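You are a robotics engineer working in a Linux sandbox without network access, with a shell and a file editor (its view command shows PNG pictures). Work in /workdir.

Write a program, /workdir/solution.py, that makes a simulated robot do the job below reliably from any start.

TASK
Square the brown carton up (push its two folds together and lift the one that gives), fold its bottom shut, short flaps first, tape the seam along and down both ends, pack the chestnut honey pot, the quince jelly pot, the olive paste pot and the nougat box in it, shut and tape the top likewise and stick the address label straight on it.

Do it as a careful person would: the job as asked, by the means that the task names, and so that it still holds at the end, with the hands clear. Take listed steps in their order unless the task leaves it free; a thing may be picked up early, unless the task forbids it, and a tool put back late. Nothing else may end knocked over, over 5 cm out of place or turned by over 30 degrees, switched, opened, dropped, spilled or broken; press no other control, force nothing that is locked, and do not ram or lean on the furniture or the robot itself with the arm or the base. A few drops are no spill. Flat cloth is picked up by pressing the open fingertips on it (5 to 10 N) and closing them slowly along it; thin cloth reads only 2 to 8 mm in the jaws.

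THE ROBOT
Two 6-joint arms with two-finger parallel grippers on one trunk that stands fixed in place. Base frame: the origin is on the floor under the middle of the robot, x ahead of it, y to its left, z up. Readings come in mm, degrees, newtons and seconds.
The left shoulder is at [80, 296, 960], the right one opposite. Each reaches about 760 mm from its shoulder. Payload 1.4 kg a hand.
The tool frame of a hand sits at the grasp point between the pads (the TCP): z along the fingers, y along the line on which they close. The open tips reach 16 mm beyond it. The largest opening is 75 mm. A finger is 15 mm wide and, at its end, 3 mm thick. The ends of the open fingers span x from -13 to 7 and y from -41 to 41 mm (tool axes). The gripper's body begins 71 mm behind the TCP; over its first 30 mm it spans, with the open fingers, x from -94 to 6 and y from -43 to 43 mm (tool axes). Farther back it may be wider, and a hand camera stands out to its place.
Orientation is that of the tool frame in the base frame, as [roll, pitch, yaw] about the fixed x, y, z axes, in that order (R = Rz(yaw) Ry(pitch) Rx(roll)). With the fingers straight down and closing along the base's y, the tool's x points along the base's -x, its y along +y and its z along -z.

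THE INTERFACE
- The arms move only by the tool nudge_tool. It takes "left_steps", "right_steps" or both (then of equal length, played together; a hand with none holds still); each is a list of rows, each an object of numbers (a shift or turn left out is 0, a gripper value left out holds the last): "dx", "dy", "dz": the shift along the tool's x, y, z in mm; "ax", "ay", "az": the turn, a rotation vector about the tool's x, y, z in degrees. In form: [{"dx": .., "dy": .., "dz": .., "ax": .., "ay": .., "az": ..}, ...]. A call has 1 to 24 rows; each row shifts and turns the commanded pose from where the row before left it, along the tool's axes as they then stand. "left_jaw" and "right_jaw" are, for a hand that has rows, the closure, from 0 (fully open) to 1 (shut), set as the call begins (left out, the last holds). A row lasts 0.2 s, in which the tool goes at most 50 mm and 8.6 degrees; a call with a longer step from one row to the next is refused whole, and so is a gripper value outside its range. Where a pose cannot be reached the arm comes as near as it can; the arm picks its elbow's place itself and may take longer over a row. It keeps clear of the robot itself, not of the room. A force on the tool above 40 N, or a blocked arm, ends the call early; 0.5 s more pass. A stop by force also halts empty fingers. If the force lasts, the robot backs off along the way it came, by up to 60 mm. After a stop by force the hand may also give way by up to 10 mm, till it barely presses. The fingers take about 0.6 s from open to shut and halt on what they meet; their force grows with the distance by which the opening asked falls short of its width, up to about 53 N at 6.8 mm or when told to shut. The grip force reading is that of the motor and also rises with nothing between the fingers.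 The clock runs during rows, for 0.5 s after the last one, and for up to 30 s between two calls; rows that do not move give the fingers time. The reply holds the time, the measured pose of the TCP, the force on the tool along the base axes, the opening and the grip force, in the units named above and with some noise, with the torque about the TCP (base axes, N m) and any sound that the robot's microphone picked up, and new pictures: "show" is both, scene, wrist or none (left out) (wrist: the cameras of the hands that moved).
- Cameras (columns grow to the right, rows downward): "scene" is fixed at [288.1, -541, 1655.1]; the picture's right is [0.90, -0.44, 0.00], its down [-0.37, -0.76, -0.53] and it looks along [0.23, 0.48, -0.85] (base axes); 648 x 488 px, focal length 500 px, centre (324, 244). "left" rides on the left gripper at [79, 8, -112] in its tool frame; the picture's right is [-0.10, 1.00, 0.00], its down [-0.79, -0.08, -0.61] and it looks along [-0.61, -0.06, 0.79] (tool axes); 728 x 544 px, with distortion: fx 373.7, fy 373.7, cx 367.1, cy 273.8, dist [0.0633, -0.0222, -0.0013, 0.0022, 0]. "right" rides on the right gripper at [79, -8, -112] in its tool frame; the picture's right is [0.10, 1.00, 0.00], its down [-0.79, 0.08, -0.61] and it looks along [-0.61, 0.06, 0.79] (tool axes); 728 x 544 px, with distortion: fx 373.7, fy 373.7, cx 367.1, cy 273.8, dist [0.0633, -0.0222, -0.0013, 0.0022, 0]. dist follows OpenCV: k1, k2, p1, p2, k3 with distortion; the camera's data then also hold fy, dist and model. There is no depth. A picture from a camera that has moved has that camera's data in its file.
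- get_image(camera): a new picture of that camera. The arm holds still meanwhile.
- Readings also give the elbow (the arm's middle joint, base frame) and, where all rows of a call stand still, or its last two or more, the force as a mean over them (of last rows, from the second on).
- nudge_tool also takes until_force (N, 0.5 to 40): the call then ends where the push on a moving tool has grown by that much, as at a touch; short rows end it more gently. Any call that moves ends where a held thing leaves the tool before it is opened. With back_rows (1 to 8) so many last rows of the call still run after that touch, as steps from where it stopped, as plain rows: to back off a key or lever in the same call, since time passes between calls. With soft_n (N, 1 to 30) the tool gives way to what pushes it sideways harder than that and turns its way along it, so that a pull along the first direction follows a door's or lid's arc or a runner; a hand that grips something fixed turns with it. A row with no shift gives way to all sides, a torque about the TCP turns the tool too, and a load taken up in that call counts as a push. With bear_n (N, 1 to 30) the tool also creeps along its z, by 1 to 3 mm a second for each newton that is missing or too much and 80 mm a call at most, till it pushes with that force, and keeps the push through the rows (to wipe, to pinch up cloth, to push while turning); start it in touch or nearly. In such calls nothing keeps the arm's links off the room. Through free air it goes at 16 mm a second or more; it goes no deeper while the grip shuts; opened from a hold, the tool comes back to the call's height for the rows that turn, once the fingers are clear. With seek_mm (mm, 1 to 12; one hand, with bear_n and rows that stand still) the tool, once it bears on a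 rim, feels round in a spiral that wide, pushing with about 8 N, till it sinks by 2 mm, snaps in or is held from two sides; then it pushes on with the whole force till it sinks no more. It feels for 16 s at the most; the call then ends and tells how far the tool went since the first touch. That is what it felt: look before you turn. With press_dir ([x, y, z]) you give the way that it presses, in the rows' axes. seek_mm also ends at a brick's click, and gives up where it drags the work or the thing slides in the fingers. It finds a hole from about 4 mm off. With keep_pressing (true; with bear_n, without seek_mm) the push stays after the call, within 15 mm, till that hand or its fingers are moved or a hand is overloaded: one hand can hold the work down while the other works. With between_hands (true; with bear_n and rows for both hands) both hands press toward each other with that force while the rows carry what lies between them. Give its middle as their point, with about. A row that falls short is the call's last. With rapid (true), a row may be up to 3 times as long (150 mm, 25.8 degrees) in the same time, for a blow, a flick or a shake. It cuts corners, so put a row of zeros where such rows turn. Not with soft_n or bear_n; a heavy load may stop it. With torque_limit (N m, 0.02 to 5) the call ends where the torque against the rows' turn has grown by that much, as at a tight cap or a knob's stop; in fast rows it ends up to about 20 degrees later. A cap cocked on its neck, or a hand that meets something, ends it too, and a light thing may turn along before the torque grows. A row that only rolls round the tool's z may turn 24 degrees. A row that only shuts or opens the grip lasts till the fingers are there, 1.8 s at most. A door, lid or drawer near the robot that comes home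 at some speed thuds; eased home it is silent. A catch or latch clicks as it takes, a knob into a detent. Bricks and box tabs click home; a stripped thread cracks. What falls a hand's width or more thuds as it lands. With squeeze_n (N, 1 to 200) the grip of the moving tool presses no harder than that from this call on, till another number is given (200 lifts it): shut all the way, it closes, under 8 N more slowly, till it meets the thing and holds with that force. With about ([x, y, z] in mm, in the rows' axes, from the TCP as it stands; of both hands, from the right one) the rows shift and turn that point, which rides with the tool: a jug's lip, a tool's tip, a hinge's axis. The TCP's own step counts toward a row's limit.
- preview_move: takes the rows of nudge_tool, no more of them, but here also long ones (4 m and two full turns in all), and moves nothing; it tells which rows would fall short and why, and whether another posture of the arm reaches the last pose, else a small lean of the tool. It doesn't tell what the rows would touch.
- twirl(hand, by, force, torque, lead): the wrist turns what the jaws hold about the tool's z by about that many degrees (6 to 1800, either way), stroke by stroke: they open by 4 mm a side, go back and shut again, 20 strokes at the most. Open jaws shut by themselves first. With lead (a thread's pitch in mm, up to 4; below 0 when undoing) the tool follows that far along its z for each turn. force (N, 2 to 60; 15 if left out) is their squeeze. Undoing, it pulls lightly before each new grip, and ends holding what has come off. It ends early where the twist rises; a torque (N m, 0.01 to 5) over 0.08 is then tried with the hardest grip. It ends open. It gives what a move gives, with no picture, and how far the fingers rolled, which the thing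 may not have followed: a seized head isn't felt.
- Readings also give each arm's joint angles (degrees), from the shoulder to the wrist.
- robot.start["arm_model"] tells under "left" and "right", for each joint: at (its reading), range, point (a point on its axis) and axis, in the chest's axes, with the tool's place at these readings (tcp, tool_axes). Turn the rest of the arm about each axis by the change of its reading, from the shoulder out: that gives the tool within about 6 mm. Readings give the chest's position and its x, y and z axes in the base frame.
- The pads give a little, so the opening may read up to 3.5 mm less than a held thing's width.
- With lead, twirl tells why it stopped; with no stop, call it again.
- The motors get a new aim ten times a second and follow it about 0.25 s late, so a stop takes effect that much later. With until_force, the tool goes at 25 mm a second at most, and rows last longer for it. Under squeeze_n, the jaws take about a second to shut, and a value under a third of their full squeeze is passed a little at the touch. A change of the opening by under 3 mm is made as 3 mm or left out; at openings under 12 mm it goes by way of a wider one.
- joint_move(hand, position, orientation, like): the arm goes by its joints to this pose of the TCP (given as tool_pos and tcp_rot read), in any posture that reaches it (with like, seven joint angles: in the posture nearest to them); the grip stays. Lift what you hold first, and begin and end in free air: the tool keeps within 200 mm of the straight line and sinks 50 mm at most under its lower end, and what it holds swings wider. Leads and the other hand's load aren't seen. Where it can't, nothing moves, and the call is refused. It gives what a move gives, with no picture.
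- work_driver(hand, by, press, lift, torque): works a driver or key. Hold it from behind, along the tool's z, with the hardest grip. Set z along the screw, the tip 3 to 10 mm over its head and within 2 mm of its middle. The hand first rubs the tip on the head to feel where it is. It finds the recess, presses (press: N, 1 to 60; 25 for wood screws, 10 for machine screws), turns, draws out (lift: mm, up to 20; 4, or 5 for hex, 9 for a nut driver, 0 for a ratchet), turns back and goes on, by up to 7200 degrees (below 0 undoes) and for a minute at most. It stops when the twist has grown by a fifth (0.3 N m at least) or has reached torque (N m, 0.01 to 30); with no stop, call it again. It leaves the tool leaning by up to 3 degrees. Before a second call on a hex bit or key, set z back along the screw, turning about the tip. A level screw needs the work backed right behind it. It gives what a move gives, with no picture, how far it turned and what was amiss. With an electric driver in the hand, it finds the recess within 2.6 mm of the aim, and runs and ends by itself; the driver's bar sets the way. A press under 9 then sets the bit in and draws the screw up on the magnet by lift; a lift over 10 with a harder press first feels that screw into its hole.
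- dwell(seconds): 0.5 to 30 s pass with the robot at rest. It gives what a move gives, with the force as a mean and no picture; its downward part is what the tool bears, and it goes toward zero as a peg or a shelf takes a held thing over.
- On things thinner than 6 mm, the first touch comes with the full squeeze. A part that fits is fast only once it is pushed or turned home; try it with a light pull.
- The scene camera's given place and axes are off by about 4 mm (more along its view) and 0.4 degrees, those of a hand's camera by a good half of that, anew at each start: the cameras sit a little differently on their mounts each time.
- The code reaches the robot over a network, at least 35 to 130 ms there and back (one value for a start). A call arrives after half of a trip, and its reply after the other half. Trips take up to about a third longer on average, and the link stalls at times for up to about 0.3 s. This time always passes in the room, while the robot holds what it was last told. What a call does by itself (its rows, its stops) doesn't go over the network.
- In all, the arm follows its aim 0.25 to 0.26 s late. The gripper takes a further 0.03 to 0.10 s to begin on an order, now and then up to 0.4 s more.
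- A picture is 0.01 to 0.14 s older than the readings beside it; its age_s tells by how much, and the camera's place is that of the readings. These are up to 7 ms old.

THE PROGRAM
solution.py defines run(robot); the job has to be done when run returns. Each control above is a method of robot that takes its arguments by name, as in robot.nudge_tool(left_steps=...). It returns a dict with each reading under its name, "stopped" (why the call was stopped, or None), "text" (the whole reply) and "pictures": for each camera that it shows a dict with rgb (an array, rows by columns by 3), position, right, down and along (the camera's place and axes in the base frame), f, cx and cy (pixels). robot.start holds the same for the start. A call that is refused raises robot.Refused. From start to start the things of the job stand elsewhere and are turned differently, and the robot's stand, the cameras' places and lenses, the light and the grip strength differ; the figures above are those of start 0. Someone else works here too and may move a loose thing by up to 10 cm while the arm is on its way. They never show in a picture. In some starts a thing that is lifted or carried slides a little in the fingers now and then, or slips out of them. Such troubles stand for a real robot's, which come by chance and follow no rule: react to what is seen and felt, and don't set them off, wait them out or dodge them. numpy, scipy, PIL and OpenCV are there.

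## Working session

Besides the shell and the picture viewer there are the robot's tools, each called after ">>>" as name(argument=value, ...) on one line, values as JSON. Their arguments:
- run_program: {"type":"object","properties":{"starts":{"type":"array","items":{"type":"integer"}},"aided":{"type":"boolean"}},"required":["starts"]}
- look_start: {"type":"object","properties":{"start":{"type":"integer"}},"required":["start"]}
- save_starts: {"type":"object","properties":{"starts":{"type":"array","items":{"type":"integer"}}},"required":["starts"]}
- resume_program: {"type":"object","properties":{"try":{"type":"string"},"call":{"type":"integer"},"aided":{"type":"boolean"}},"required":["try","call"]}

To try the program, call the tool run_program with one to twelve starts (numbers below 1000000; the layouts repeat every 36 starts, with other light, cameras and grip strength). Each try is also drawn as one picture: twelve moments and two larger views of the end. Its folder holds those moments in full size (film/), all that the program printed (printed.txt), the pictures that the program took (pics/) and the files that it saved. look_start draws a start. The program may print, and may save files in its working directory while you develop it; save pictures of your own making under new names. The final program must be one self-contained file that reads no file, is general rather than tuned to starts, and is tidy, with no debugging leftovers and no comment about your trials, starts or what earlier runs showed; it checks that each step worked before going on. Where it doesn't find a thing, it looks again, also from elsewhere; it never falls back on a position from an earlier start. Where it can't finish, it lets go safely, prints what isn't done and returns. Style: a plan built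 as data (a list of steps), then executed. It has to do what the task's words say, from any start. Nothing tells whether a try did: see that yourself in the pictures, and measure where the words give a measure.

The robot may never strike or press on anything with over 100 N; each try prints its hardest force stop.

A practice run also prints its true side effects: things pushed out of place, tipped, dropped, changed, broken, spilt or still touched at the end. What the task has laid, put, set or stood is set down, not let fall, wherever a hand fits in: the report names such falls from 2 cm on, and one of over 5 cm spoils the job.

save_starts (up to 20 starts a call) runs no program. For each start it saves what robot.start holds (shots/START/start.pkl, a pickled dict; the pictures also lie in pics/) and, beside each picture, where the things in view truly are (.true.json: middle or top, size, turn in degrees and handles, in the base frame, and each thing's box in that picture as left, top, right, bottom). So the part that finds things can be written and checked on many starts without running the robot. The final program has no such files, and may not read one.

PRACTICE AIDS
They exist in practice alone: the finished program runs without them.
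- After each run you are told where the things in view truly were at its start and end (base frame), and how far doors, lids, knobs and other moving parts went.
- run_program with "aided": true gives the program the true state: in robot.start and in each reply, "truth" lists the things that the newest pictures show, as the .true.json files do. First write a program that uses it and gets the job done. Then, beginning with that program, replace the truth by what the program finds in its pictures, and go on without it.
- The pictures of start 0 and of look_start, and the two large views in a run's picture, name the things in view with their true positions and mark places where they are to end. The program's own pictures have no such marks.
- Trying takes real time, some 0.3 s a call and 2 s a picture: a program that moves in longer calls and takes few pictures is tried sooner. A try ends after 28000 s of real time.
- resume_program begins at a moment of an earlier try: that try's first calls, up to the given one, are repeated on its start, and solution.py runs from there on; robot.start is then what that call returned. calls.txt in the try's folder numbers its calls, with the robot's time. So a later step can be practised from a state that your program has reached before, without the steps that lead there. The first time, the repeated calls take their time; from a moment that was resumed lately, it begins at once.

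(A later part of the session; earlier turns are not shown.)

>>> run_program(starts=[3,5,13,10,30,17], aided=true)

```text
start 3: the program ran to its end; ended at 1380 s after 727 calls; force stops 2, the hardest at 48 N; side effects: pacco left top is still touched; picture: runs/084_start3/film.png
truly, at the start (base frame, mm): brown carton middle [395.0, -130.0, 722.0], turned -90.0 degrees; chestnut honey pot middle [265.0, 113.0, 753.0], turned 59.0 degrees; brown carton inside top [350.0, -130.0, 803.0], turned -90.0 degrees; quince jelly pot middle [318.0, 222.0, 753.0], turned 138.0 degrees; olive paste pot middle [236.0, 199.0, 753.0], turned -99.0 degrees; nougat box middle [408.0, 201.0, 755.0], turned 21.0 degrees; address label middle [510.0, 90.0, 795.0], turned -90.0 degrees; brown carton left bottom flap middle [308.0, -100.0, 728.0], turned to 0.0 degrees (shut 90.0, open 0.0); brown carton front bottom flap middle [304.0, -130.0, 722.0], turned to 0.0 degrees (shut 90.0, open 0.0); brown carton left wall middle [395.0, -100.0, 728.0], turned to 2.0 degrees (shut 90.0, open 0.0); brown carton back bottom flap middle [304.0, -290.0, 731.0], turned to 0.0 degrees (shut 90.0, open 0.0); brown carton left top flap middle [482.0, -100.0, 728.0], turned to 0.0 degrees (shut 90.0, open 0.0); brown carton front top flap middle [486.0, -130.0, 722.0], turned to 0.0 degrees (shut 90.0, open 0.0); brown carton back wall middle [395.0, -290.0, 731.0], turned to 178.0 degrees (shut 90.0, open 0.0); label feeder middle [536.0, 90.0, 757.0], turned -90.0 degrees; brown carton back top flap middle [486.0, -290.0, 731.0], turned to 0.0 degrees (shut 90.0, open 0.0)
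truly, at the end (base frame, mm): brown carton middle [203.0, -329.0, 842.0], turned 65.0 degrees; brown carton inside top [259.0, -403.0, 830.0], turned 65.0 degrees; address label middle [510.0, 90.0, 795.0], turned -90.0 degrees; brown carton left top flap middle [280.0, -358.0, 1001.0], turned to -88.9 degrees (shut 90.0, open 0.0); brown carton left wall middle [265.0, -390.0, 950.0], turned to 90.1 degrees (shut 90.0, open 0.0); brown carton left bottom flap middle [251.0, -422.0, 898.0], turned to 89.7 degrees (shut 90.0, open 0.0); brown carton front top flap middle [244.0, -251.0, 865.0], turned to 5.3 degrees (shut 90.0, open 0.0); brown carton front bottom flap middle [219.0, -391.0, 828.0], turned to 89.8 degrees (shut 90.0, open 0.0); brown carton back bottom flap middle [294.0, -426.0, 829.0], turned to 89.8 degrees (shut 90.0, open 0.0); brown carton back wall middle [352.0, -399.0, 842.0], turned to 89.9 degrees (shut 90.0, open 0.0); brown carton back top flap middle [393.0, -321.0, 865.0], turned to -5.9 degrees (shut 90.0, open 0.0); brown carton right wall middle [289.0, -338.0, 734.0], turned to 90.1 degrees (shut 90.0, open 0.0); brown carton right top flap middle [325.0, -260.0, 752.0], turned to -6.5 degrees (shut 90.0, open 0.0); red tape gun middle [407.0, -499.0, 749.0], turned 30.0 degrees
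truly, parts that move: brown carton left bottom flap turns from 90 (shut) to 0 (open) degrees: 0 at the start, -0.4 to 102.2 on the way, 89.7 at the end; brown carton front bottom flap turns from 90 (shut) to 0 (open) degrees: 0 at the start, -0.5 to 90.3 on the way, 89.8 at the end; brown carton left wall turns from 90 (shut) to 0 (open) degrees: 2 at the start, 2 to 129.8 on the way, 90.1 at the end; brown carton back bottom flap turns from 90 (shut) to 0 (open) degrees: 0 at the start, -62.7 to 90.3 on the way, 89.8 at the end; brown carton left top flap turns from 90 (shut) to 0 (open) degrees: 0 at the start, -92.9 to 2.5 on the way, -88.9 at the end; brown carton front top flap turns from 90 (shut) to 0 (open) degrees: 0 at the start, -0.4 to 13.5 on the way, 5.3 at the end; brown carton back wall turns from 90 (shut) to 0 (open) degrees: 178 at the start, 50.2 to 178 on the way, 89.9 at the end; brown carton back top flap turns from 90 (shut) to 0 (open) degrees: 0 at the start, -6.3 to 5 on the way, -5.9 at the end
19 fold the short top flaps down: Trouble('the carton is not to be seen as it should be') @attempt 1791s cpu79

start 5: the program ran to its end; ended at 1728 s after 940 calls; force stops 0; side effects: none; picture: runs/084_start5/film.png
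truly, at the start (base frame, mm): brown carton middle [368.0, -72.0, 722.0], turned -85.0 degrees; chestnut honey pot middle [424.0, 147.0, 753.0], turned -100.0 degrees; brown carton inside top [324.0, -76.0, 803.0], turned -85.0 degrees; quince jelly pot middle [435.0, 317.0, 753.0], turned -91.0 degrees; olive paste pot middle [496.0, 233.0, 753.0], turned 62.0 degrees; nougat box middle [328.0, 273.0, 755.0], turned -130.0 degrees; address label middle [591.0, 113.0, 795.0], turned -116.0 degrees; brown carton left bottom flap middle [279.0, -49.0, 728.0], turned to 0.0 degrees (shut 90.0, open 0.0); brown carton front bottom flap middle [277.0, -79.0, 722.0], turned to 0.0 degrees (shut 90.0, open 0.0); brown carton left wall middle [366.0, -42.0, 728.0], turned to 2.0 degrees (shut 90.0, open 0.0); brown carton left top flap middle [453.0, -35.0, 728.0], turned to 0.0 degrees (shut 90.0, open 0.0); brown carton back bottom flap middle [290.0, -239.0, 731.0], turned to 0.0 degrees (shut 90.0, open 0.0); brown carton front top flap middle [459.0, -65.0, 722.0], turned to 0.0 degrees (shut 90.0, open 0.0); brown carton back wall middle [381.0, -232.0, 731.0], turned to 178.0 degrees (shut 90.0, open 0.0); brown carton right bottom flap middle [296.0, -269.0, 725.0], turned to -0.0 degrees (shut 90.0, open 0.0); brown carton right wall middle [383.0, -262.0, 725.0], turned to 2.0 degrees (shut 90.0, open 0.0)
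truly, at the end (base frame, mm): brown carton middle [346.0, -157.0, 772.0], turned 121.0 degrees; address label middle [443.0, -99.0, 825.0], turned -153.0 degrees; brown carton front top flap middle [380.0, -136.0, 823.0], turned to 90.2 degrees (shut 90.0, open 0.0); brown carton left top flap middle [452.0, -176.0, 819.0], turned to 90.0 degrees (shut 90.0, open 0.0); brown carton left wall middle [473.0, -211.0, 772.0], turned to 89.9 degrees (shut 90.0, open 0.0); red tape gun middle [476.0, -506.0, 749.0], turned 14.0 degrees; brown carton back top flap middle [451.0, -94.0, 823.0], turned to 90.3 degrees (shut 90.0, open 0.0); brown carton right top flap middle [379.0, -54.0, 819.0], turned to 90.0 degrees (shut 90.0, open 0.0)
truly, parts that move: brown carton left bottom flap turns from 90 (shut) to 0 (open) degrees: 0 at the start, -0.4 to 103 on the way, 89.7 at the end; brown carton front bottom flap turns from 90 (shut) to 0 (open) degrees: 0 at the start, -2.4 to 90.3 on the way, 90 at the end; brown carton left wall turns from 90 (shut) to 0 (open) degrees: 2 at the start, 2 to 130.6 on the way, 89.9 at the end; brown carton left top flap turns from 90 (shut) to 0 (open) degrees: 0 at the start, -28 to 97.9 on the way, 90 at the end; brown carton back bottom flap turns from 90 (shut) to 0 (open) degrees: 0 at the start, -30.2 to 90.3 on the way, 90 at the end; brown carton front top flap turns from 90 (shut) to 0 (open) degrees: 0 at the start, -0.6 to 90.3 on the way, 90.2 at the end; brown carton back wall turns from 90 (shut) to 0 (open) degrees: 178 at the start, 49.4 to 178 on the way, 90.1 at the end; brown carton right bottom flap turns from 90 (shut) to 0 (open) degrees: -0 at the start, -1.5 to 108.1 on the way, 89.7 at the end
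done 2266s cpu69

start 13: the program ran to its end; ended at 1536 s after 858 calls; force stops 0; side effects: pk gun is still touched; picture: runs/084_start13/film.png
truly, at the start (base frame, mm): brown carton middle [400.0, -224.0, 722.0], turned -101.0 degrees; chestnut honey pot middle [366.0, -6.0, 753.0], turned -16.0 degrees; brown carton inside top [356.0, -215.0, 803.0], turned -101.0 degrees; quince jelly pot middle [385.0, 82.0, 753.0], turned 166.0 degrees; olive paste pot middle [391.0, 177.0, 753.0], turned -12.0 degrees; nougat box middle [553.0, 198.0, 755.0], turned -94.0 degrees; address label middle [573.0, 63.0, 795.0], turned -117.0 degrees; brown carton left bottom flap middle [320.0, -177.0, 728.0], turned to 0.0 degrees (shut 90.0, open 0.0); brown carton front bottom flap middle [310.0, -206.0, 722.0], turned to 0.0 degrees (shut 90.0, open 0.0); brown carton left wall middle [405.0, -194.0, 728.0], turned to 2.0 degrees (shut 90.0, open 0.0); label feeder middle [596.0, 51.0, 757.0], turned -117.0 degrees; brown carton back bottom flap middle [279.0, -363.0, 731.0], turned to 0.0 degrees (shut 90.0, open 0.0); brown carton left top flap middle [491.0, -211.0, 728.0], turned to 0.0 degrees (shut 90.0, open 0.0); brown carton front top flap middle [489.0, -241.0, 722.0], turned to 0.0 degrees (shut 90.0, open 0.0); brown carton right bottom flap middle [277.0, -393.0, 725.0], turned to -0.0 degrees (shut 90.0, open 0.0); brown carton back wall middle [369.0, -381.0, 731.0], turned to 178.0 degrees (shut 90.0, open 0.0)
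truly, at the end (base frame, mm): brown carton middle [346.0, -150.0, 772.0], turned 124.0 degrees; address label middle [573.0, 63.0, 795.0], turned -117.0 degrees; red tape gun middle [220.0, -374.0, 984.0], turned 152.0 degrees; brown carton front top flap middle [380.0, -127.0, 823.0], turned to 90.2 degrees (shut 90.0, open 0.0); brown carton left top flap middle [453.0, -164.0, 819.0], turned to 90.0 degrees (shut 90.0, open 0.0); brown carton left wall middle [476.0, -198.0, 772.0], turned to 89.8 degrees (shut 90.0, open 0.0); brown carton back top flap middle [448.0, -82.0, 823.0], turned to 90.3 degrees (shut 90.0, open 0.0); brown carton front bottom flap middle [380.0, -127.0, 722.0], turned to 90.0 degrees (shut 90.0, open 0.0)
truly, parts that move: brown carton left bottom flap turns from 90 (shut) to 0 (open) degrees: 0 at the start, 0 to 100.7 on the way, 89.7 at the end; brown carton front bottom flap turns from 90 (shut) to 0 (open) degrees: 0 at the start, -3.5 to 90.3 on the way, 90 at the end; brown carton left wall turns from 90 (shut) to 0 (open) degrees: 2 at the start, 2 to 131.1 on the way, 89.8 at the end; brown carton back bottom flap turns from 90 (shut) to 0 (open) degrees: 0 at the start, -60.4 to 90.3 on the way, 90 at the end; brown carton left top flap turns from 90 (shut) to 0 (open) degrees: 0 at the start, -27.9 to 95.4 on the way, 90 at the end; brown carton front top flap turns from 90 (shut) to 0 (open) degrees: 0 at the start, -0.5 to 90.3 on the way, 90.2 at the end; brown carton right bottom flap turns from 90 (shut) to 0 (open) degrees: -0 at the start, -8.8 to 108.2 on the way, 89.7 at the end; brown carton back wall turns from 90 (shut) to 0 (open) degrees: 178 at the start, 48.9 to 178 on the way, 90.2 at the end
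21 tape its top: Trouble('the carton is not to be seen as it should be') @attempt 2029s cpu79

start 10: the program ran to its end; ended at 1573 s after 856 calls; force stops 0; side effects: none; picture: runs/084_start10/film.png
truly, at the start (base frame, mm): brown carton middle [374.0, -22.0, 722.0], turned -91.0 degrees; chestnut honey pot middle [293.0, 144.0, 753.0], turned 111.0 degrees; brown carton inside top [329.0, -22.0, 803.0], turned -91.0 degrees; quince jelly pot middle [207.0, 88.0, 753.0], turned -74.0 degrees; olive paste pot middle [396.0, 371.0, 753.0], turned -18.0 degrees; nougat box middle [235.0, 240.0, 755.0], turned -56.0 degrees; address label middle [481.0, 178.0, 795.0], turned -78.0 degrees; brown carton left bottom flap middle [287.0, 9.0, 728.0], turned to 0.0 degrees (shut 90.0, open 0.0); brown carton front bottom flap middle [283.0, -21.0, 722.0], turned to 0.0 degrees (shut 90.0, open 0.0); brown carton left wall middle [375.0, 8.0, 728.0], turned to 2.0 degrees (shut 90.0, open 0.0); brown carton back bottom flap middle [280.0, -181.0, 731.0], turned to 0.0 degrees (shut 90.0, open 0.0); brown carton back wall middle [371.0, -182.0, 731.0], turned to 178.0 degrees (shut 90.0, open 0.0); brown carton left top flap middle [462.0, 6.0, 728.0], turned to 0.0 degrees (shut 90.0, open 0.0); brown carton front top flap middle [465.0, -24.0, 722.0], turned to 0.0 degrees (shut 90.0, open 0.0); brown carton back top flap middle [462.0, -184.0, 731.0], turned to 0.0 degrees (shut 90.0, open 0.0); label feeder middle [506.0, 184.0, 757.0], turned -78.0 degrees
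truly, at the end (base frame, mm): brown carton middle [301.0, -169.0, 772.0], turned 122.0 degrees; address label middle [481.0, 178.0, 795.0], turned -78.0 degrees; brown carton front top flap middle [302.0, -169.0, 864.0], turned to 0.5 degrees (shut 90.0, open 0.0); red tape gun middle [375.0, -416.0, 749.0], turned 33.0 degrees; brown carton left top flap middle [409.0, -185.0, 823.0], turned to 85.0 degrees (shut 90.0, open 0.0); brown carton left wall middle [430.0, -219.0, 772.0], turned to 89.8 degrees (shut 90.0, open 0.0); brown carton back top flap middle [421.0, -92.0, 858.0], turned to 31.9 degrees (shut 90.0, open 0.0); brown carton right top flap middle [332.0, -65.0, 823.0], turned to 85.3 degrees (shut 90.0, open 0.0); label feeder middle [506.0, 184.0, 757.0], turned -78.0 degrees; brown carton back wall middle [439.0, -81.0, 772.0], turned to 90.2 degrees (shut 90.0, open 0.0); brown carton right wall middle [310.0, -30.0, 772.0], turned to 89.8 degrees (shut 90.0, open 0.0)
truly, parts that move: brown carton left bottom flap turns from 90 (shut) to 0 (open) degrees: 0 at the start, -0.7 to 98.5 on the way, 89.7 at the end; brown carton front bottom flap turns from 90 (shut) to 0 (open) degrees: 0 at the start, -0.2 to 90.3 on the way, 90 at the end; brown carton left wall turns from 90 (shut) to 0 (open) degrees: 2 at the start, 2 to 132.1 on the way, 89.8 at the end; brown carton back bottom flap turns from 90 (shut) to 0 (open) degrees: 0 at the start, -58 to 90.3 on the way, 90 at the end; brown carton back wall turns from 90 (shut) to 0 (open) degrees: 178 at the start, 47.9 to 178 on the way, 90.2 at the end; brown carton left top flap turns from 90 (shut) to 0 (open) degrees: 0 at the start, -28 to 97.2 on the way, 85 at the end; brown carton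 front top flap turns from 90 (shut) to 0 (open) degrees: 0 at the start, -0.5 to 2.7 on the way, 0.5 at the end; brown carton back top flap turns from 90 (shut) to 0 (open) degrees: 0 at the start, -0.8 to 62.1 on the way, 31.9 at the end
20 fold the long top flaps over them: Trouble('the left hand has no room at [230. -54. 908.]') @attempt 1931s cpu130

start 30: the program ran to its end; ended at 910 s after 502 calls; force stops 1, the hardest at 45 N; side effects: none; picture: runs/084_start30/film.png
truly, at the start (base frame, mm): brown carton middle [485.0, -49.0, 722.0], turned -76.0 degrees; chestnut honey pot middle [413.0, 235.0, 753.0], turned -85.0 degrees; brown carton inside top [442.0, -59.0, 803.0], turned -76.0 degrees; quince jelly pot middle [517.0, 216.0, 753.0], turned -144.0 degrees; olive paste pot middle [507.0, 300.0, 753.0], turned 178.0 degrees; nougat box middle [525.0, 130.0, 755.0], turned -158.0 degrees; address label middle [719.0, 159.0, 795.0], turned -113.0 degrees; brown carton left bottom flap middle [393.0, -40.0, 728.0], turned to 0.0 degrees (shut 90.0, open 0.0); brown carton front bottom flap middle [396.0, -71.0, 722.0], turned to 0.0 degrees (shut 90.0, open 0.0); brown carton left wall middle [478.0, -19.0, 728.0], turned to 2.0 degrees (shut 90.0, open 0.0); brown carton back bottom flap middle [434.0, -226.0, 731.0], turned to 0.0 degrees (shut 90.0, open 0.0); brown carton left top flap middle [563.0, 1.0, 728.0], turned to 0.0 degrees (shut 90.0, open 0.0); brown carton back wall middle [523.0, -204.0, 731.0], turned to 178.0 degrees (shut 90.0, open 0.0); brown carton front top flap middle [574.0, -27.0, 722.0], turned to 0.0 degrees (shut 90.0, open 0.0); brown carton back top flap middle [612.0, -182.0, 731.0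], turned to 0.0 degrees (shut 90.0, open 0.0); small sauce bottle middle [540.0, 879.0, 800.0], turned -90.0 degrees
truly, at the end (base frame, mm): brown carton middle [511.0, -27.0, 851.0], turned 116.0 degrees; chestnut honey pot middle [413.0, 235.0, 753.0], turned -85.0 degrees; brown carton inside top [438.0, -62.0, 896.0], turned 116.0 degrees; quince jelly pot middle [517.0, 216.0, 753.0], turned -144.0 degrees; olive paste pot middle [507.0, 300.0, 753.0], turned 178.0 degrees; nougat box middle [428.0, 400.0, 755.0], turned -160.0 degrees; address label middle [719.0, 159.0, 795.0], turned -113.0 degrees; brown carton back wall middle [364.0, -99.0, 851.0], turned to 89.7 degrees (shut 90.0, open 0.0); brown carton left bottom flap middle [468.0, -127.0, 898.0], turned to 90.0 degrees (shut 90.0, open 0.0); brown carton back bottom flap middle [401.0, -81.0, 902.0], turned to 90.3 degrees (shut 90.0, open 0.0); brown carton left wall middle [486.0, -164.0, 851.0], turned to 90.3 degrees (shut 90.0, open 0.0); brown carton back top flap middle [364.0, -99.0, 760.0], turned to 0.3 degrees (shut 90.0, open 0.0); brown carton left top flap middle [486.0, -164.0, 764.0], turned to -0.7 degrees (shut 90.0, open 0.0); brown carton front bottom flap middle [475.0, -45.0, 902.0], turned to 90.3 degrees (shut 90.0, open 0.0); red tape gun middle [582.0, -406.0, 749.0], turned 58.0 degrees; brown carton right bottom flap middle [407.0, 1.0, 898.0], turned to 90.0 degrees (shut 90.0, open 0.0)
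truly, parts that move: brown carton left bottom flap turns from 90 (shut) to 0 (open) degrees: 0 at the start, -0.7 to 108.3 on the way, 90 at the end; brown carton front bottom flap turns from 90 (shut) to 0 (open) degrees: 0 at the start, -2.4 to 90.3 on the way, 90.3 at the end; brown carton left wall turns from 90 (shut) to 0 (open) degrees: 2 at the start, 2 to 134.3 on the way, 90.3 at the end; brown carton back bottom flap turns from 90 (shut) to 0 (open) degrees: 0 at the start, -33.3 to 90.3 on the way, 90.3 at the end; brown carton left top flap turns from 90 (shut) to 0 (open) degrees: 0 at the start, -6.8 to 0 on the way, -0.7 at the end; brown carton back wall turns from 90 (shut) to 0 (open) degrees: 178 at the start, 45.7 to 178 on the way, 89.7 at the end; brown carton front top flap turns from 90 (shut) to 0 (open) degrees: 0 at the start, -0.8 to 7.5 on the way, 2.6 at the end; brown carton back top flap turns from 90 (shut) to 0 (open) degrees: 0 at the start, -7.3 to 1.6 on the way, 0.3 at the end
9 tape its bottom: Trouble('the left hand has no room at [461.  19. 961.]') @attempt 1196s cpu58

start 17: the program ran to its end; ended at 825 s after 473 calls; force stops 0; side effects: none; picture: runs/084_start17/film.png
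truly, at the start (base frame, mm): brown carton middle [471.0, -125.0, 722.0], turned -85.0 degrees; chestnut honey pot middle [264.0, 69.0, 753.0], turned 90.0 degrees; brown carton inside top [427.0, -129.0, 803.0], turned -85.0 degrees; quince jelly pot middle [351.0, 48.0, 753.0], turned 109.0 degrees; olive paste pot middle [434.0, 50.0, 753.0], turned 91.0 degrees; nougat box middle [321.0, 197.0, 755.0], turned -134.0 degrees; address label middle [557.0, 117.0, 795.0], turned -120.0 degrees; brown carton left bottom flap middle [382.0, -103.0, 728.0], turned to 0.0 degrees (shut 90.0, open 0.0); brown carton front bottom flap middle [380.0, -134.0, 722.0], turned to 0.0 degrees (shut 90.0, open 0.0); brown carton left wall middle [469.0, -95.0, 728.0], turned to 2.0 degrees (shut 90.0, open 0.0); brown carton back bottom flap middle [395.0, -293.0, 731.0], turned to 0.0 degrees (shut 90.0, open 0.0); label feeder middle [579.0, 104.0, 757.0], turned -120.0 degrees; brown carton back wall middle [486.0, -284.0, 731.0], turned to 178.0 degrees (shut 90.0, open 0.0); brown carton left top flap middle [556.0, -87.0, 728.0], turned to 0.0 degrees (shut 90.0, open 0.0); brown carton front top flap middle [562.0, -117.0, 722.0], turned to 0.0 degrees (shut 90.0, open 0.0); brown carton back top flap middle [577.0, -276.0, 731.0], turned to 0.0 degrees (shut 90.0, open 0.0)
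truly, at the end (base frame, mm): brown carton middle [481.0, -123.0, 851.0], turned 92.0 degrees; chestnut honey pot middle [431.0, 256.0, 753.0], turned -171.0 degrees; quince jelly pot middle [438.0, 368.0, 753.0], turned 180.0 degrees; olive paste pot middle [523.0, 309.0, 753.0], turned 21.0 degrees; nougat box middle [321.0, 197.0, 755.0], turned -134.0 degrees; address label middle [558.0, 117.0, 795.0], turned -119.0 degrees; brown carton left bottom flap middle [402.0, -195.0, 909.0], turned to 74.8 degrees (shut 90.0, open 0.0); brown carton left wall middle [402.0, -234.0, 851.0], turned to 88.2 degrees (shut 90.0, open 0.0); brown carton back bottom flap middle [317.0, -123.0, 943.0], turned to -0.3 degrees (shut 90.0, open 0.0); brown carton back wall middle [317.0, -123.0, 851.0], turned to 91.8 degrees (shut 90.0, open 0.0); brown carton left top flap middle [402.0, -234.0, 764.0], turned to 0.1 degrees (shut 90.0, open 0.0); red tape gun middle [411.0, -490.0, 749.0], turned 24.0 degrees; brown carton front bottom flap middle [480.0, -123.0, 943.0], turned to 0.9 degrees (shut 90.0, open 0.0); brown carton back top flap middle [318.0, -123.0, 760.0], turned to 1.3 degrees (shut 90.0, open 0.0); brown carton right bottom flap middle [396.0, -48.0, 915.0], turned to 65.5 degrees (shut 90.0, open 0.0); brown carton front top flap middle [480.0, -123.0, 760.0], turned to 1.3 degrees (shut 90.0, open 0.0)
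truly, parts that move: brown carton left bottom flap turns from 90 (shut) to 0 (open) degrees: 0 at the start, -0.1 to 125.1 on the way, 74.8 at the end; brown carton front bottom flap turns from 90 (shut) to 0 (open) degrees: 0 at the start, -1.4 to 14.7 on the way, 0.9 at the end; brown carton left wall turns from 90 (shut) to 0 (open) degrees: 2 at the start, 2 to 132 on the way, 88.2 at the end; brown carton back bottom flap turns from 90 (shut) to 0 (open) degrees: 0 at the start, -47.1 to 10.2 on the way, -0.3 at the end; brown carton back wall turns from 90 (shut) to 0 (open) degrees: 178 at the start, 48 to 178 on the way, 91.8 at the end; brown carton left top flap turns from 90 (shut) to 0 (open) degrees: 0 at the start, -1.2 to 0.1 on the way, 0.1 at the end; brown carton front top flap turns from 90 (shut) to 0 (open) degrees: 0 at the start, -1 to 12.7 on the way, 1.3 at the end; brown carton back top flap turns from 90 (shut) to 0 (open) degrees: 0 at the start, -5.4 to 11.1 on the way, 1.3 at the end
8 fold the long bottom flaps over them: Trouble('the carton is not to be seen as it should be') @attempt 998s cpu49
```

```bash
cd /workdir; sort -k2 -n /tmp/mon.txt | tail -1; cat > dev/lg.sh <<'EOF'
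#!/bin/bash
# lg.sh run step [lines]
awk -v s=">> $2 " 'index($0,s)==1{p=1;print;next} /^>> /{p=0} p' /workdir/runs/$1/log.txt | grep -v "^   off\|clear per\|  best room" | sed 's/  */ /g; s/\[ /[/g' | cut -c1-${W:-170} | head -${3:-30}
EOF
chmod +x dev/lg.sh; for s in 3 5 13 10 30 17; do echo "=== $s"; awk '/^>> /{s=$2} /RETRY/{print s, substr($0,7,90)}' runs/084_start$s/log.txt; done; dev/lg.sh 084_start17 7 22;  dev/lg.sh 084_start17 8 8
```

```text
=== 3
8 the flap is not in the fingers
8 the flap is not in the fingers
10 stopped in row 3 (right hand): the force on the tool passed its limit at 43 N (the reading
19 stopped in row 3 (left hand): the force on the tool passed its limit at 48 N (the readings
19 the carton is not to be seen as it should be
19 the carton is not to be seen as it should be
=== 5
9 the carton is not to be seen as it should be
=== 13
10 the carton is not to be seen as it should be
21 an arm has fallen short
21 an arm has fallen short
21 the carton is not to be seen as it should be
=== 10
2 the chestnut honey pot is not in the fingers
3 the right hand has no room at [ 338. -313.  781.]
20 the left hand has no room at [228. -50. 886.]
20 the left hand has no room at [230. -52. 912.]
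20 the left hand has no room at [230. -54. 908.]
=== 30
7 the flap is not in the fingers
9 stopped in row 3 (left hand): the force on the tool passed its limit at 45 N (the readings
9 the tape gun is not to be seen
9 the left hand has no room at [461.  19. 961.]
=== 17
8 the carton is not to be seen as it should be
8 the carton is not to be seen as it should be
8 the carton is not to be seen as it should be
>> 7 fold the short bottom flaps down 517s
right [14.5 9.2 19. ] [461.4 -220.6 959.5] [24.5 15.2 -95.7] [49.8 -25.3 -82.9]
 grasp [-0.1 -0.2 -0.1 0.3 0.2 0.1] 2.8
 #258 fit [419.5 -135.2 -144.8] o86 B[0 30 -14 30] T[0 0 1 1] q0.95/113
 [locked] #259 bB-14 fB-1 lB31 rB27 C[493,-87,851] y125 t90 lw85 bT1 fT1 lT-1
right [40.1 20.8 2.2] [399.2 -209.2 978.7] [37.3 62.6 -68.5] [27.3 16.4 -94.8]
left [48.3 14.3 6.8] [373.8 -40.9 969.5] [33. -60.5 -72.5] [27.2 -77.8 -56.6]
 #275 fit [415.3 -140.9 -146.3] o86 B[-1 28 -15 101] T[0 0 3 0] q0.76/116
 [shortL] #276 bB-18 fB-1 lB27 rB108 C[490,-85,851] y124 t90 lw88 bT1 fT1 rT1
right [21. 18.4 1.9] [391.9 -219. 983.9] [21.6 56.5 -79.6] [26.1 14.9 -95.4]
 [shorts] #288 bB-18 fB-1 lB103 rB92 C[484,-65,851] y126 t90 lw90 bT-0 lT-1 rT1
left [14.1 6.8 27.1] [432.6 -17.7 966.2] [52.7 -80. -28.6] [69.1 -69.1 -21.3]
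 grasp [-2.2 -0.3 -1.6 0.4 0.6 -0.4] 3.0
 #308 fit [431. -17.9 -125.2] o88 B[42 85 -18 72] T[-2 -2 2 -1] q0.72/193
 [end] #309 bB-18 fB1 lB75 rB65 C[482,52,851] y145 t90 lw88 bT1 rT-1
== 7 call 309 t529.3
>> 8 fold the long bottom flaps over them 679s
left [16.9 19.3 2.1] [326.3 62. 859.7] [42.3 -69.3 -58.4] [15.5 -79.7 -58.4]
right [28.9 19.9 10.9] [525.6 -97.9 858.5] [5.6 86.6 -49.8] [35.4 79.2 -49.8]
 #328 fit [421.1 -119.4 -145.9] o88 B[42 85 -17 72] T[-2 -1 2 -1] q0.76/75
left [20.8 9.2 18.2] [283.4 -93.2 958.8] [61.2 -70.7 -35.5] [31.4 -90.8 -27.6]
 grasp [-3.8 -0.3 -2.3 0.6 -0.1 0. ] 3.0
 #350 fit [421.1 -119.4 -145.9] o88 B[42 85 42 72] T[-2 -1 2 -1] q0.57/203
RETRY the carton is not to be seen as it should besort: cannot read: /tmp/mon.txt: No such file or directory
```

```bash
cd /workdir; for r in runs/083_start{13,26} runs/084_*; do echo -n "$(basename $r): "; grep -h "\[shortL\]\|\[shorts\]" $r/log.txt | sed -E 's/.*(short.)\].*(C\[[^]]*\] y[-0-9]*).*/\2/' | tr '\n' ' '; echo; done; dev/lg.sh 084_start3 7 30 | tail -7; dev/lg.sh 084_start3 8 30;  dev/lg.sh 084_start3 10 12; dev/lg.sh 084_start3 19 16
```

```text
083_start13: C[484,-78,851] y124 C[481,-67,851] y124 
083_start26: C[492,-77,852] y124 C[484,-62,851] y123 C[351,-158,772] y121 C[350,-157,772] y121 
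084_start10: C[435,-87,851] y124 C[433,-83,851] y124 C[301,-169,772] y122 C[301,-169,772] y122 
084_start13: C[471,-74,851] y126 C[468,-66,851] y125 C[346,-160,772] y123 C[346,-160,772] y123 
084_start17: C[490,-85,851] y124 C[484,-65,851] y126 
084_start3: C[485,-83,851] y126 C[477,-74,851] y124 
084_start30: C[516,-65,853] y124 C[502,-38,851] y126 C[520,-47,851] y119 C[522,-44,851] y121 
084_start5: C[478,-76,851] y125 C[471,-64,851] y124 C[353,-165,772] y122 C[353,-165,772] y122 
right [28.5 9.9 16.6] [393.2 -211.2 981.1] [26.9 57. -77.7] [14.1 9.4 -98.6]
 [shorts] #240 bB-21 fB-0 lB102 rB94 C[477,-74,851] y124 t90 lw90 bT2 rT0
left [14.8 7.9 23.7] [425.6 -4.6 963.3] [55.7 -77.4 -30.1] [71.7 -66. -22.4]
 grasp [-0.7 -1.4 0.8 0.4 -0. -0.4] 2.9
 #258 fit [407.6 -122. -145.6] o89 B[46 86 -4 83] T[1 -1 0 1] q0.78/114
 [end] #259 bB-21 fB37 lB88 rB84 C[480,-73,851] y125 t90 lw88 bT-1 rT0
== 7 call 259 t482.1
>> 8 fold the long bottom flaps over them 609s
left [20.5 9.2 18.4] [282.7 -91. 962.9] [54.6 -75.7 -36. ] [32.8 -90.6 -26.8]
 grasp [-0.8 1.2 -3. 0.1 0.4 -0. ] 0.0
RETRY the flap is not in the fingers
 #274 fit [407.5 -122.5 -143. ] o89 B[50 85 -2 83] T[1 1 0 0] q0.77/130
left [18.3 9.2 18.6] [283.1 -96. 963.5] [57.2 -74.2 -35. ] [37.7 -88.9 -26. ]
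 grasp [0.1 0.9 0.3 0.1 0. 0.5] 1.0
RETRY the flap is not in the fingers
 #291 fit [405.9 -126.4 -142. ] o89 B[53 85 -20 84] T[0 1 1 0] q0.85/167
left [16.3 9.2 18.9] [266. -113.3 958.6] [66.9 -67.5 -31.1] [40.5 -88. -24.6]
 grasp [1.7 0.4 0.1 -0.2 -0. 0. ] 2.9
 #309 fit [398.4 -134.4 -144. ] o89 B[53 85 38 84] T[1 1 1 0] q0.87/107
 [long] #310 bB38 fB31 lB86 rB87 C[465,-84,851] y126 t90 lw89 bT1 rT0
left [32.3 20.3 2.5] [424.8 -99.2 961. ] [3.9 -67.4 -73.8] [14.4 -36. -92.2]
right [20.4 21.7 0.2] [361.5 -182.8 973.3] [8.8 55.3 -82.8] [30.9 21. -92.7]
 #327 fit [401.2 -131.2 -144. ] o90 B[49 85 50 84] T[1 1 1 0] q0.98/64
 [end] #328 bB52 fB52 lB87 rB87 C[469,-82,851] y126 t90 lw90 bT1 lT0
== 8 call 328 t624.4
>> 10 turn it upright 1026s
left [30.4 17.8 14.9] [282.1 -84.3 838.5] [60.9 -46.5 -64.2] [-5.5 -92.3 -38. ]
right [14.7 21.7 33.8] [446.1 -282.7 833.4] [36.5 88.8 -27.9] [2.1 50.6 -86.3]
 STOP#445 stopped in row 3 (right hand): the force on the tool passed its limit at 43 N (the readings are from after the
RETRY stopped in row 3 (right hand): the force on the tool passed its limit at 43 N (the readings are from after the stop); the commanded pose is now the measured one
 #458 fit [432.6 -99. -153.2] o90 B[90 90 88 90] T[0 -1 -6 2] q0.92/143
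left [24. 18.3 4.6] [313.6 -14. 834.4] [84.4 -41. -34.6] [17. -77.3 -61.1]
right [16.4 20.2 27.2] [425.7 -245.5 832.9] [58.4 77.5 -24.1] [-8.1 45.5 -88.7]
 #479 fit [422.6 -123. -148.7] o90 B[90 90 88 90] T[2 -2 -7 2] q0.94/77
left [27.6 18.2 14.8] [324. -29.6 800.7] [65.2 -55.2 -52. ] [6.7 -91. -41. ]
right [21. 21.6 27.5] [451.9 -254.4 798.6] [43.1 82.7 -36. ] [-15.7 47.4 -86.6]
 #500 fit [376.9 -54.7 -148.4] o90 B[89 90 88 90] T[3 -1 -6 2] q0.95/141
>> 19 fold the short top flaps down 1495s
right [14.6 9.2 18.7] [458.9 -272.6 879.9] [4.1 15.2 -98.8] [35.9 -36.1 -86. ]
 grasp [-0.1 0.5 0.2 -0.2 0.4 0.4] 2.9
 #670 fit [403.3 -100.3 -146.6] o90 B[88 90 88 90] T[4 33 -5 30] q0.81/64
 [locked] #671 bB90 fB90 lB90 C[337,-144,772] y123 t90 !chestnut hon[461,-152,760] y136 t0 !quince jelly[404,-122,759] y18 t6 lw90 !nougat box[350,-48,762] y-53 t0 !olive
right [21.4 13. 9.6] [401. -176.5 909.2] [-4.2 62.9 -77.6] [19.8 13. -97.2]
left [18.3 11.4 13.4] [370.9 -7.3 891. ] [-28. -62.8 -72.6] [9.7 -82.9 -55.1]
 STOP#679 stopped in row 3 (left hand): the force on the tool passed its limit at 48 N (the readings are from after the 
RETRY stopped in row 3 (left hand): the force on the tool passed its limit at 48 N (the readings are from after the stop); the commanded pose is now the measured one
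 #703 fit [403.3 -100.3 -146.6] o90 B[88 90 88 90] T[4 33 -5 30] q0.06/37
RETRY the carton is not to be seen as it should be
 #722 fit [403.3 -100.3 -146.6] o90 B[88 90 88 90] T[4 33 -5 30] q0.08/44
RETRY the carton is not to be seen as it should be
19 fold the short top flaps down: Trouble('the carton is not to be seen as it should be') @attempt
 [fail] #727 bB90 fB90 lB90 C[203,-329,842] y65 t90 lw90 bT-6 fT5 lT-89 rT-6
```

View /workdir/runs/084_start3/film.png

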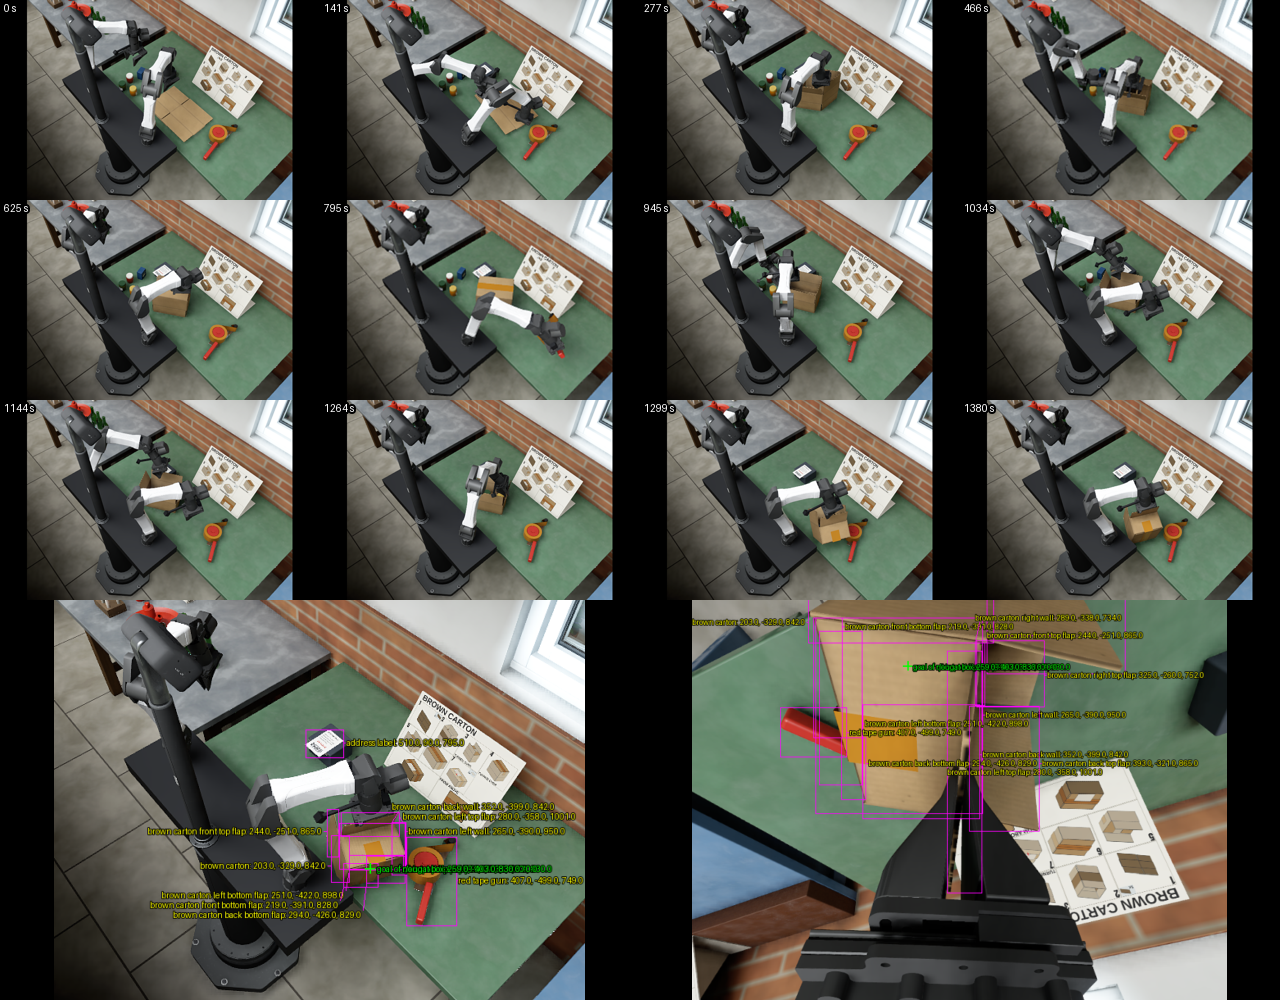

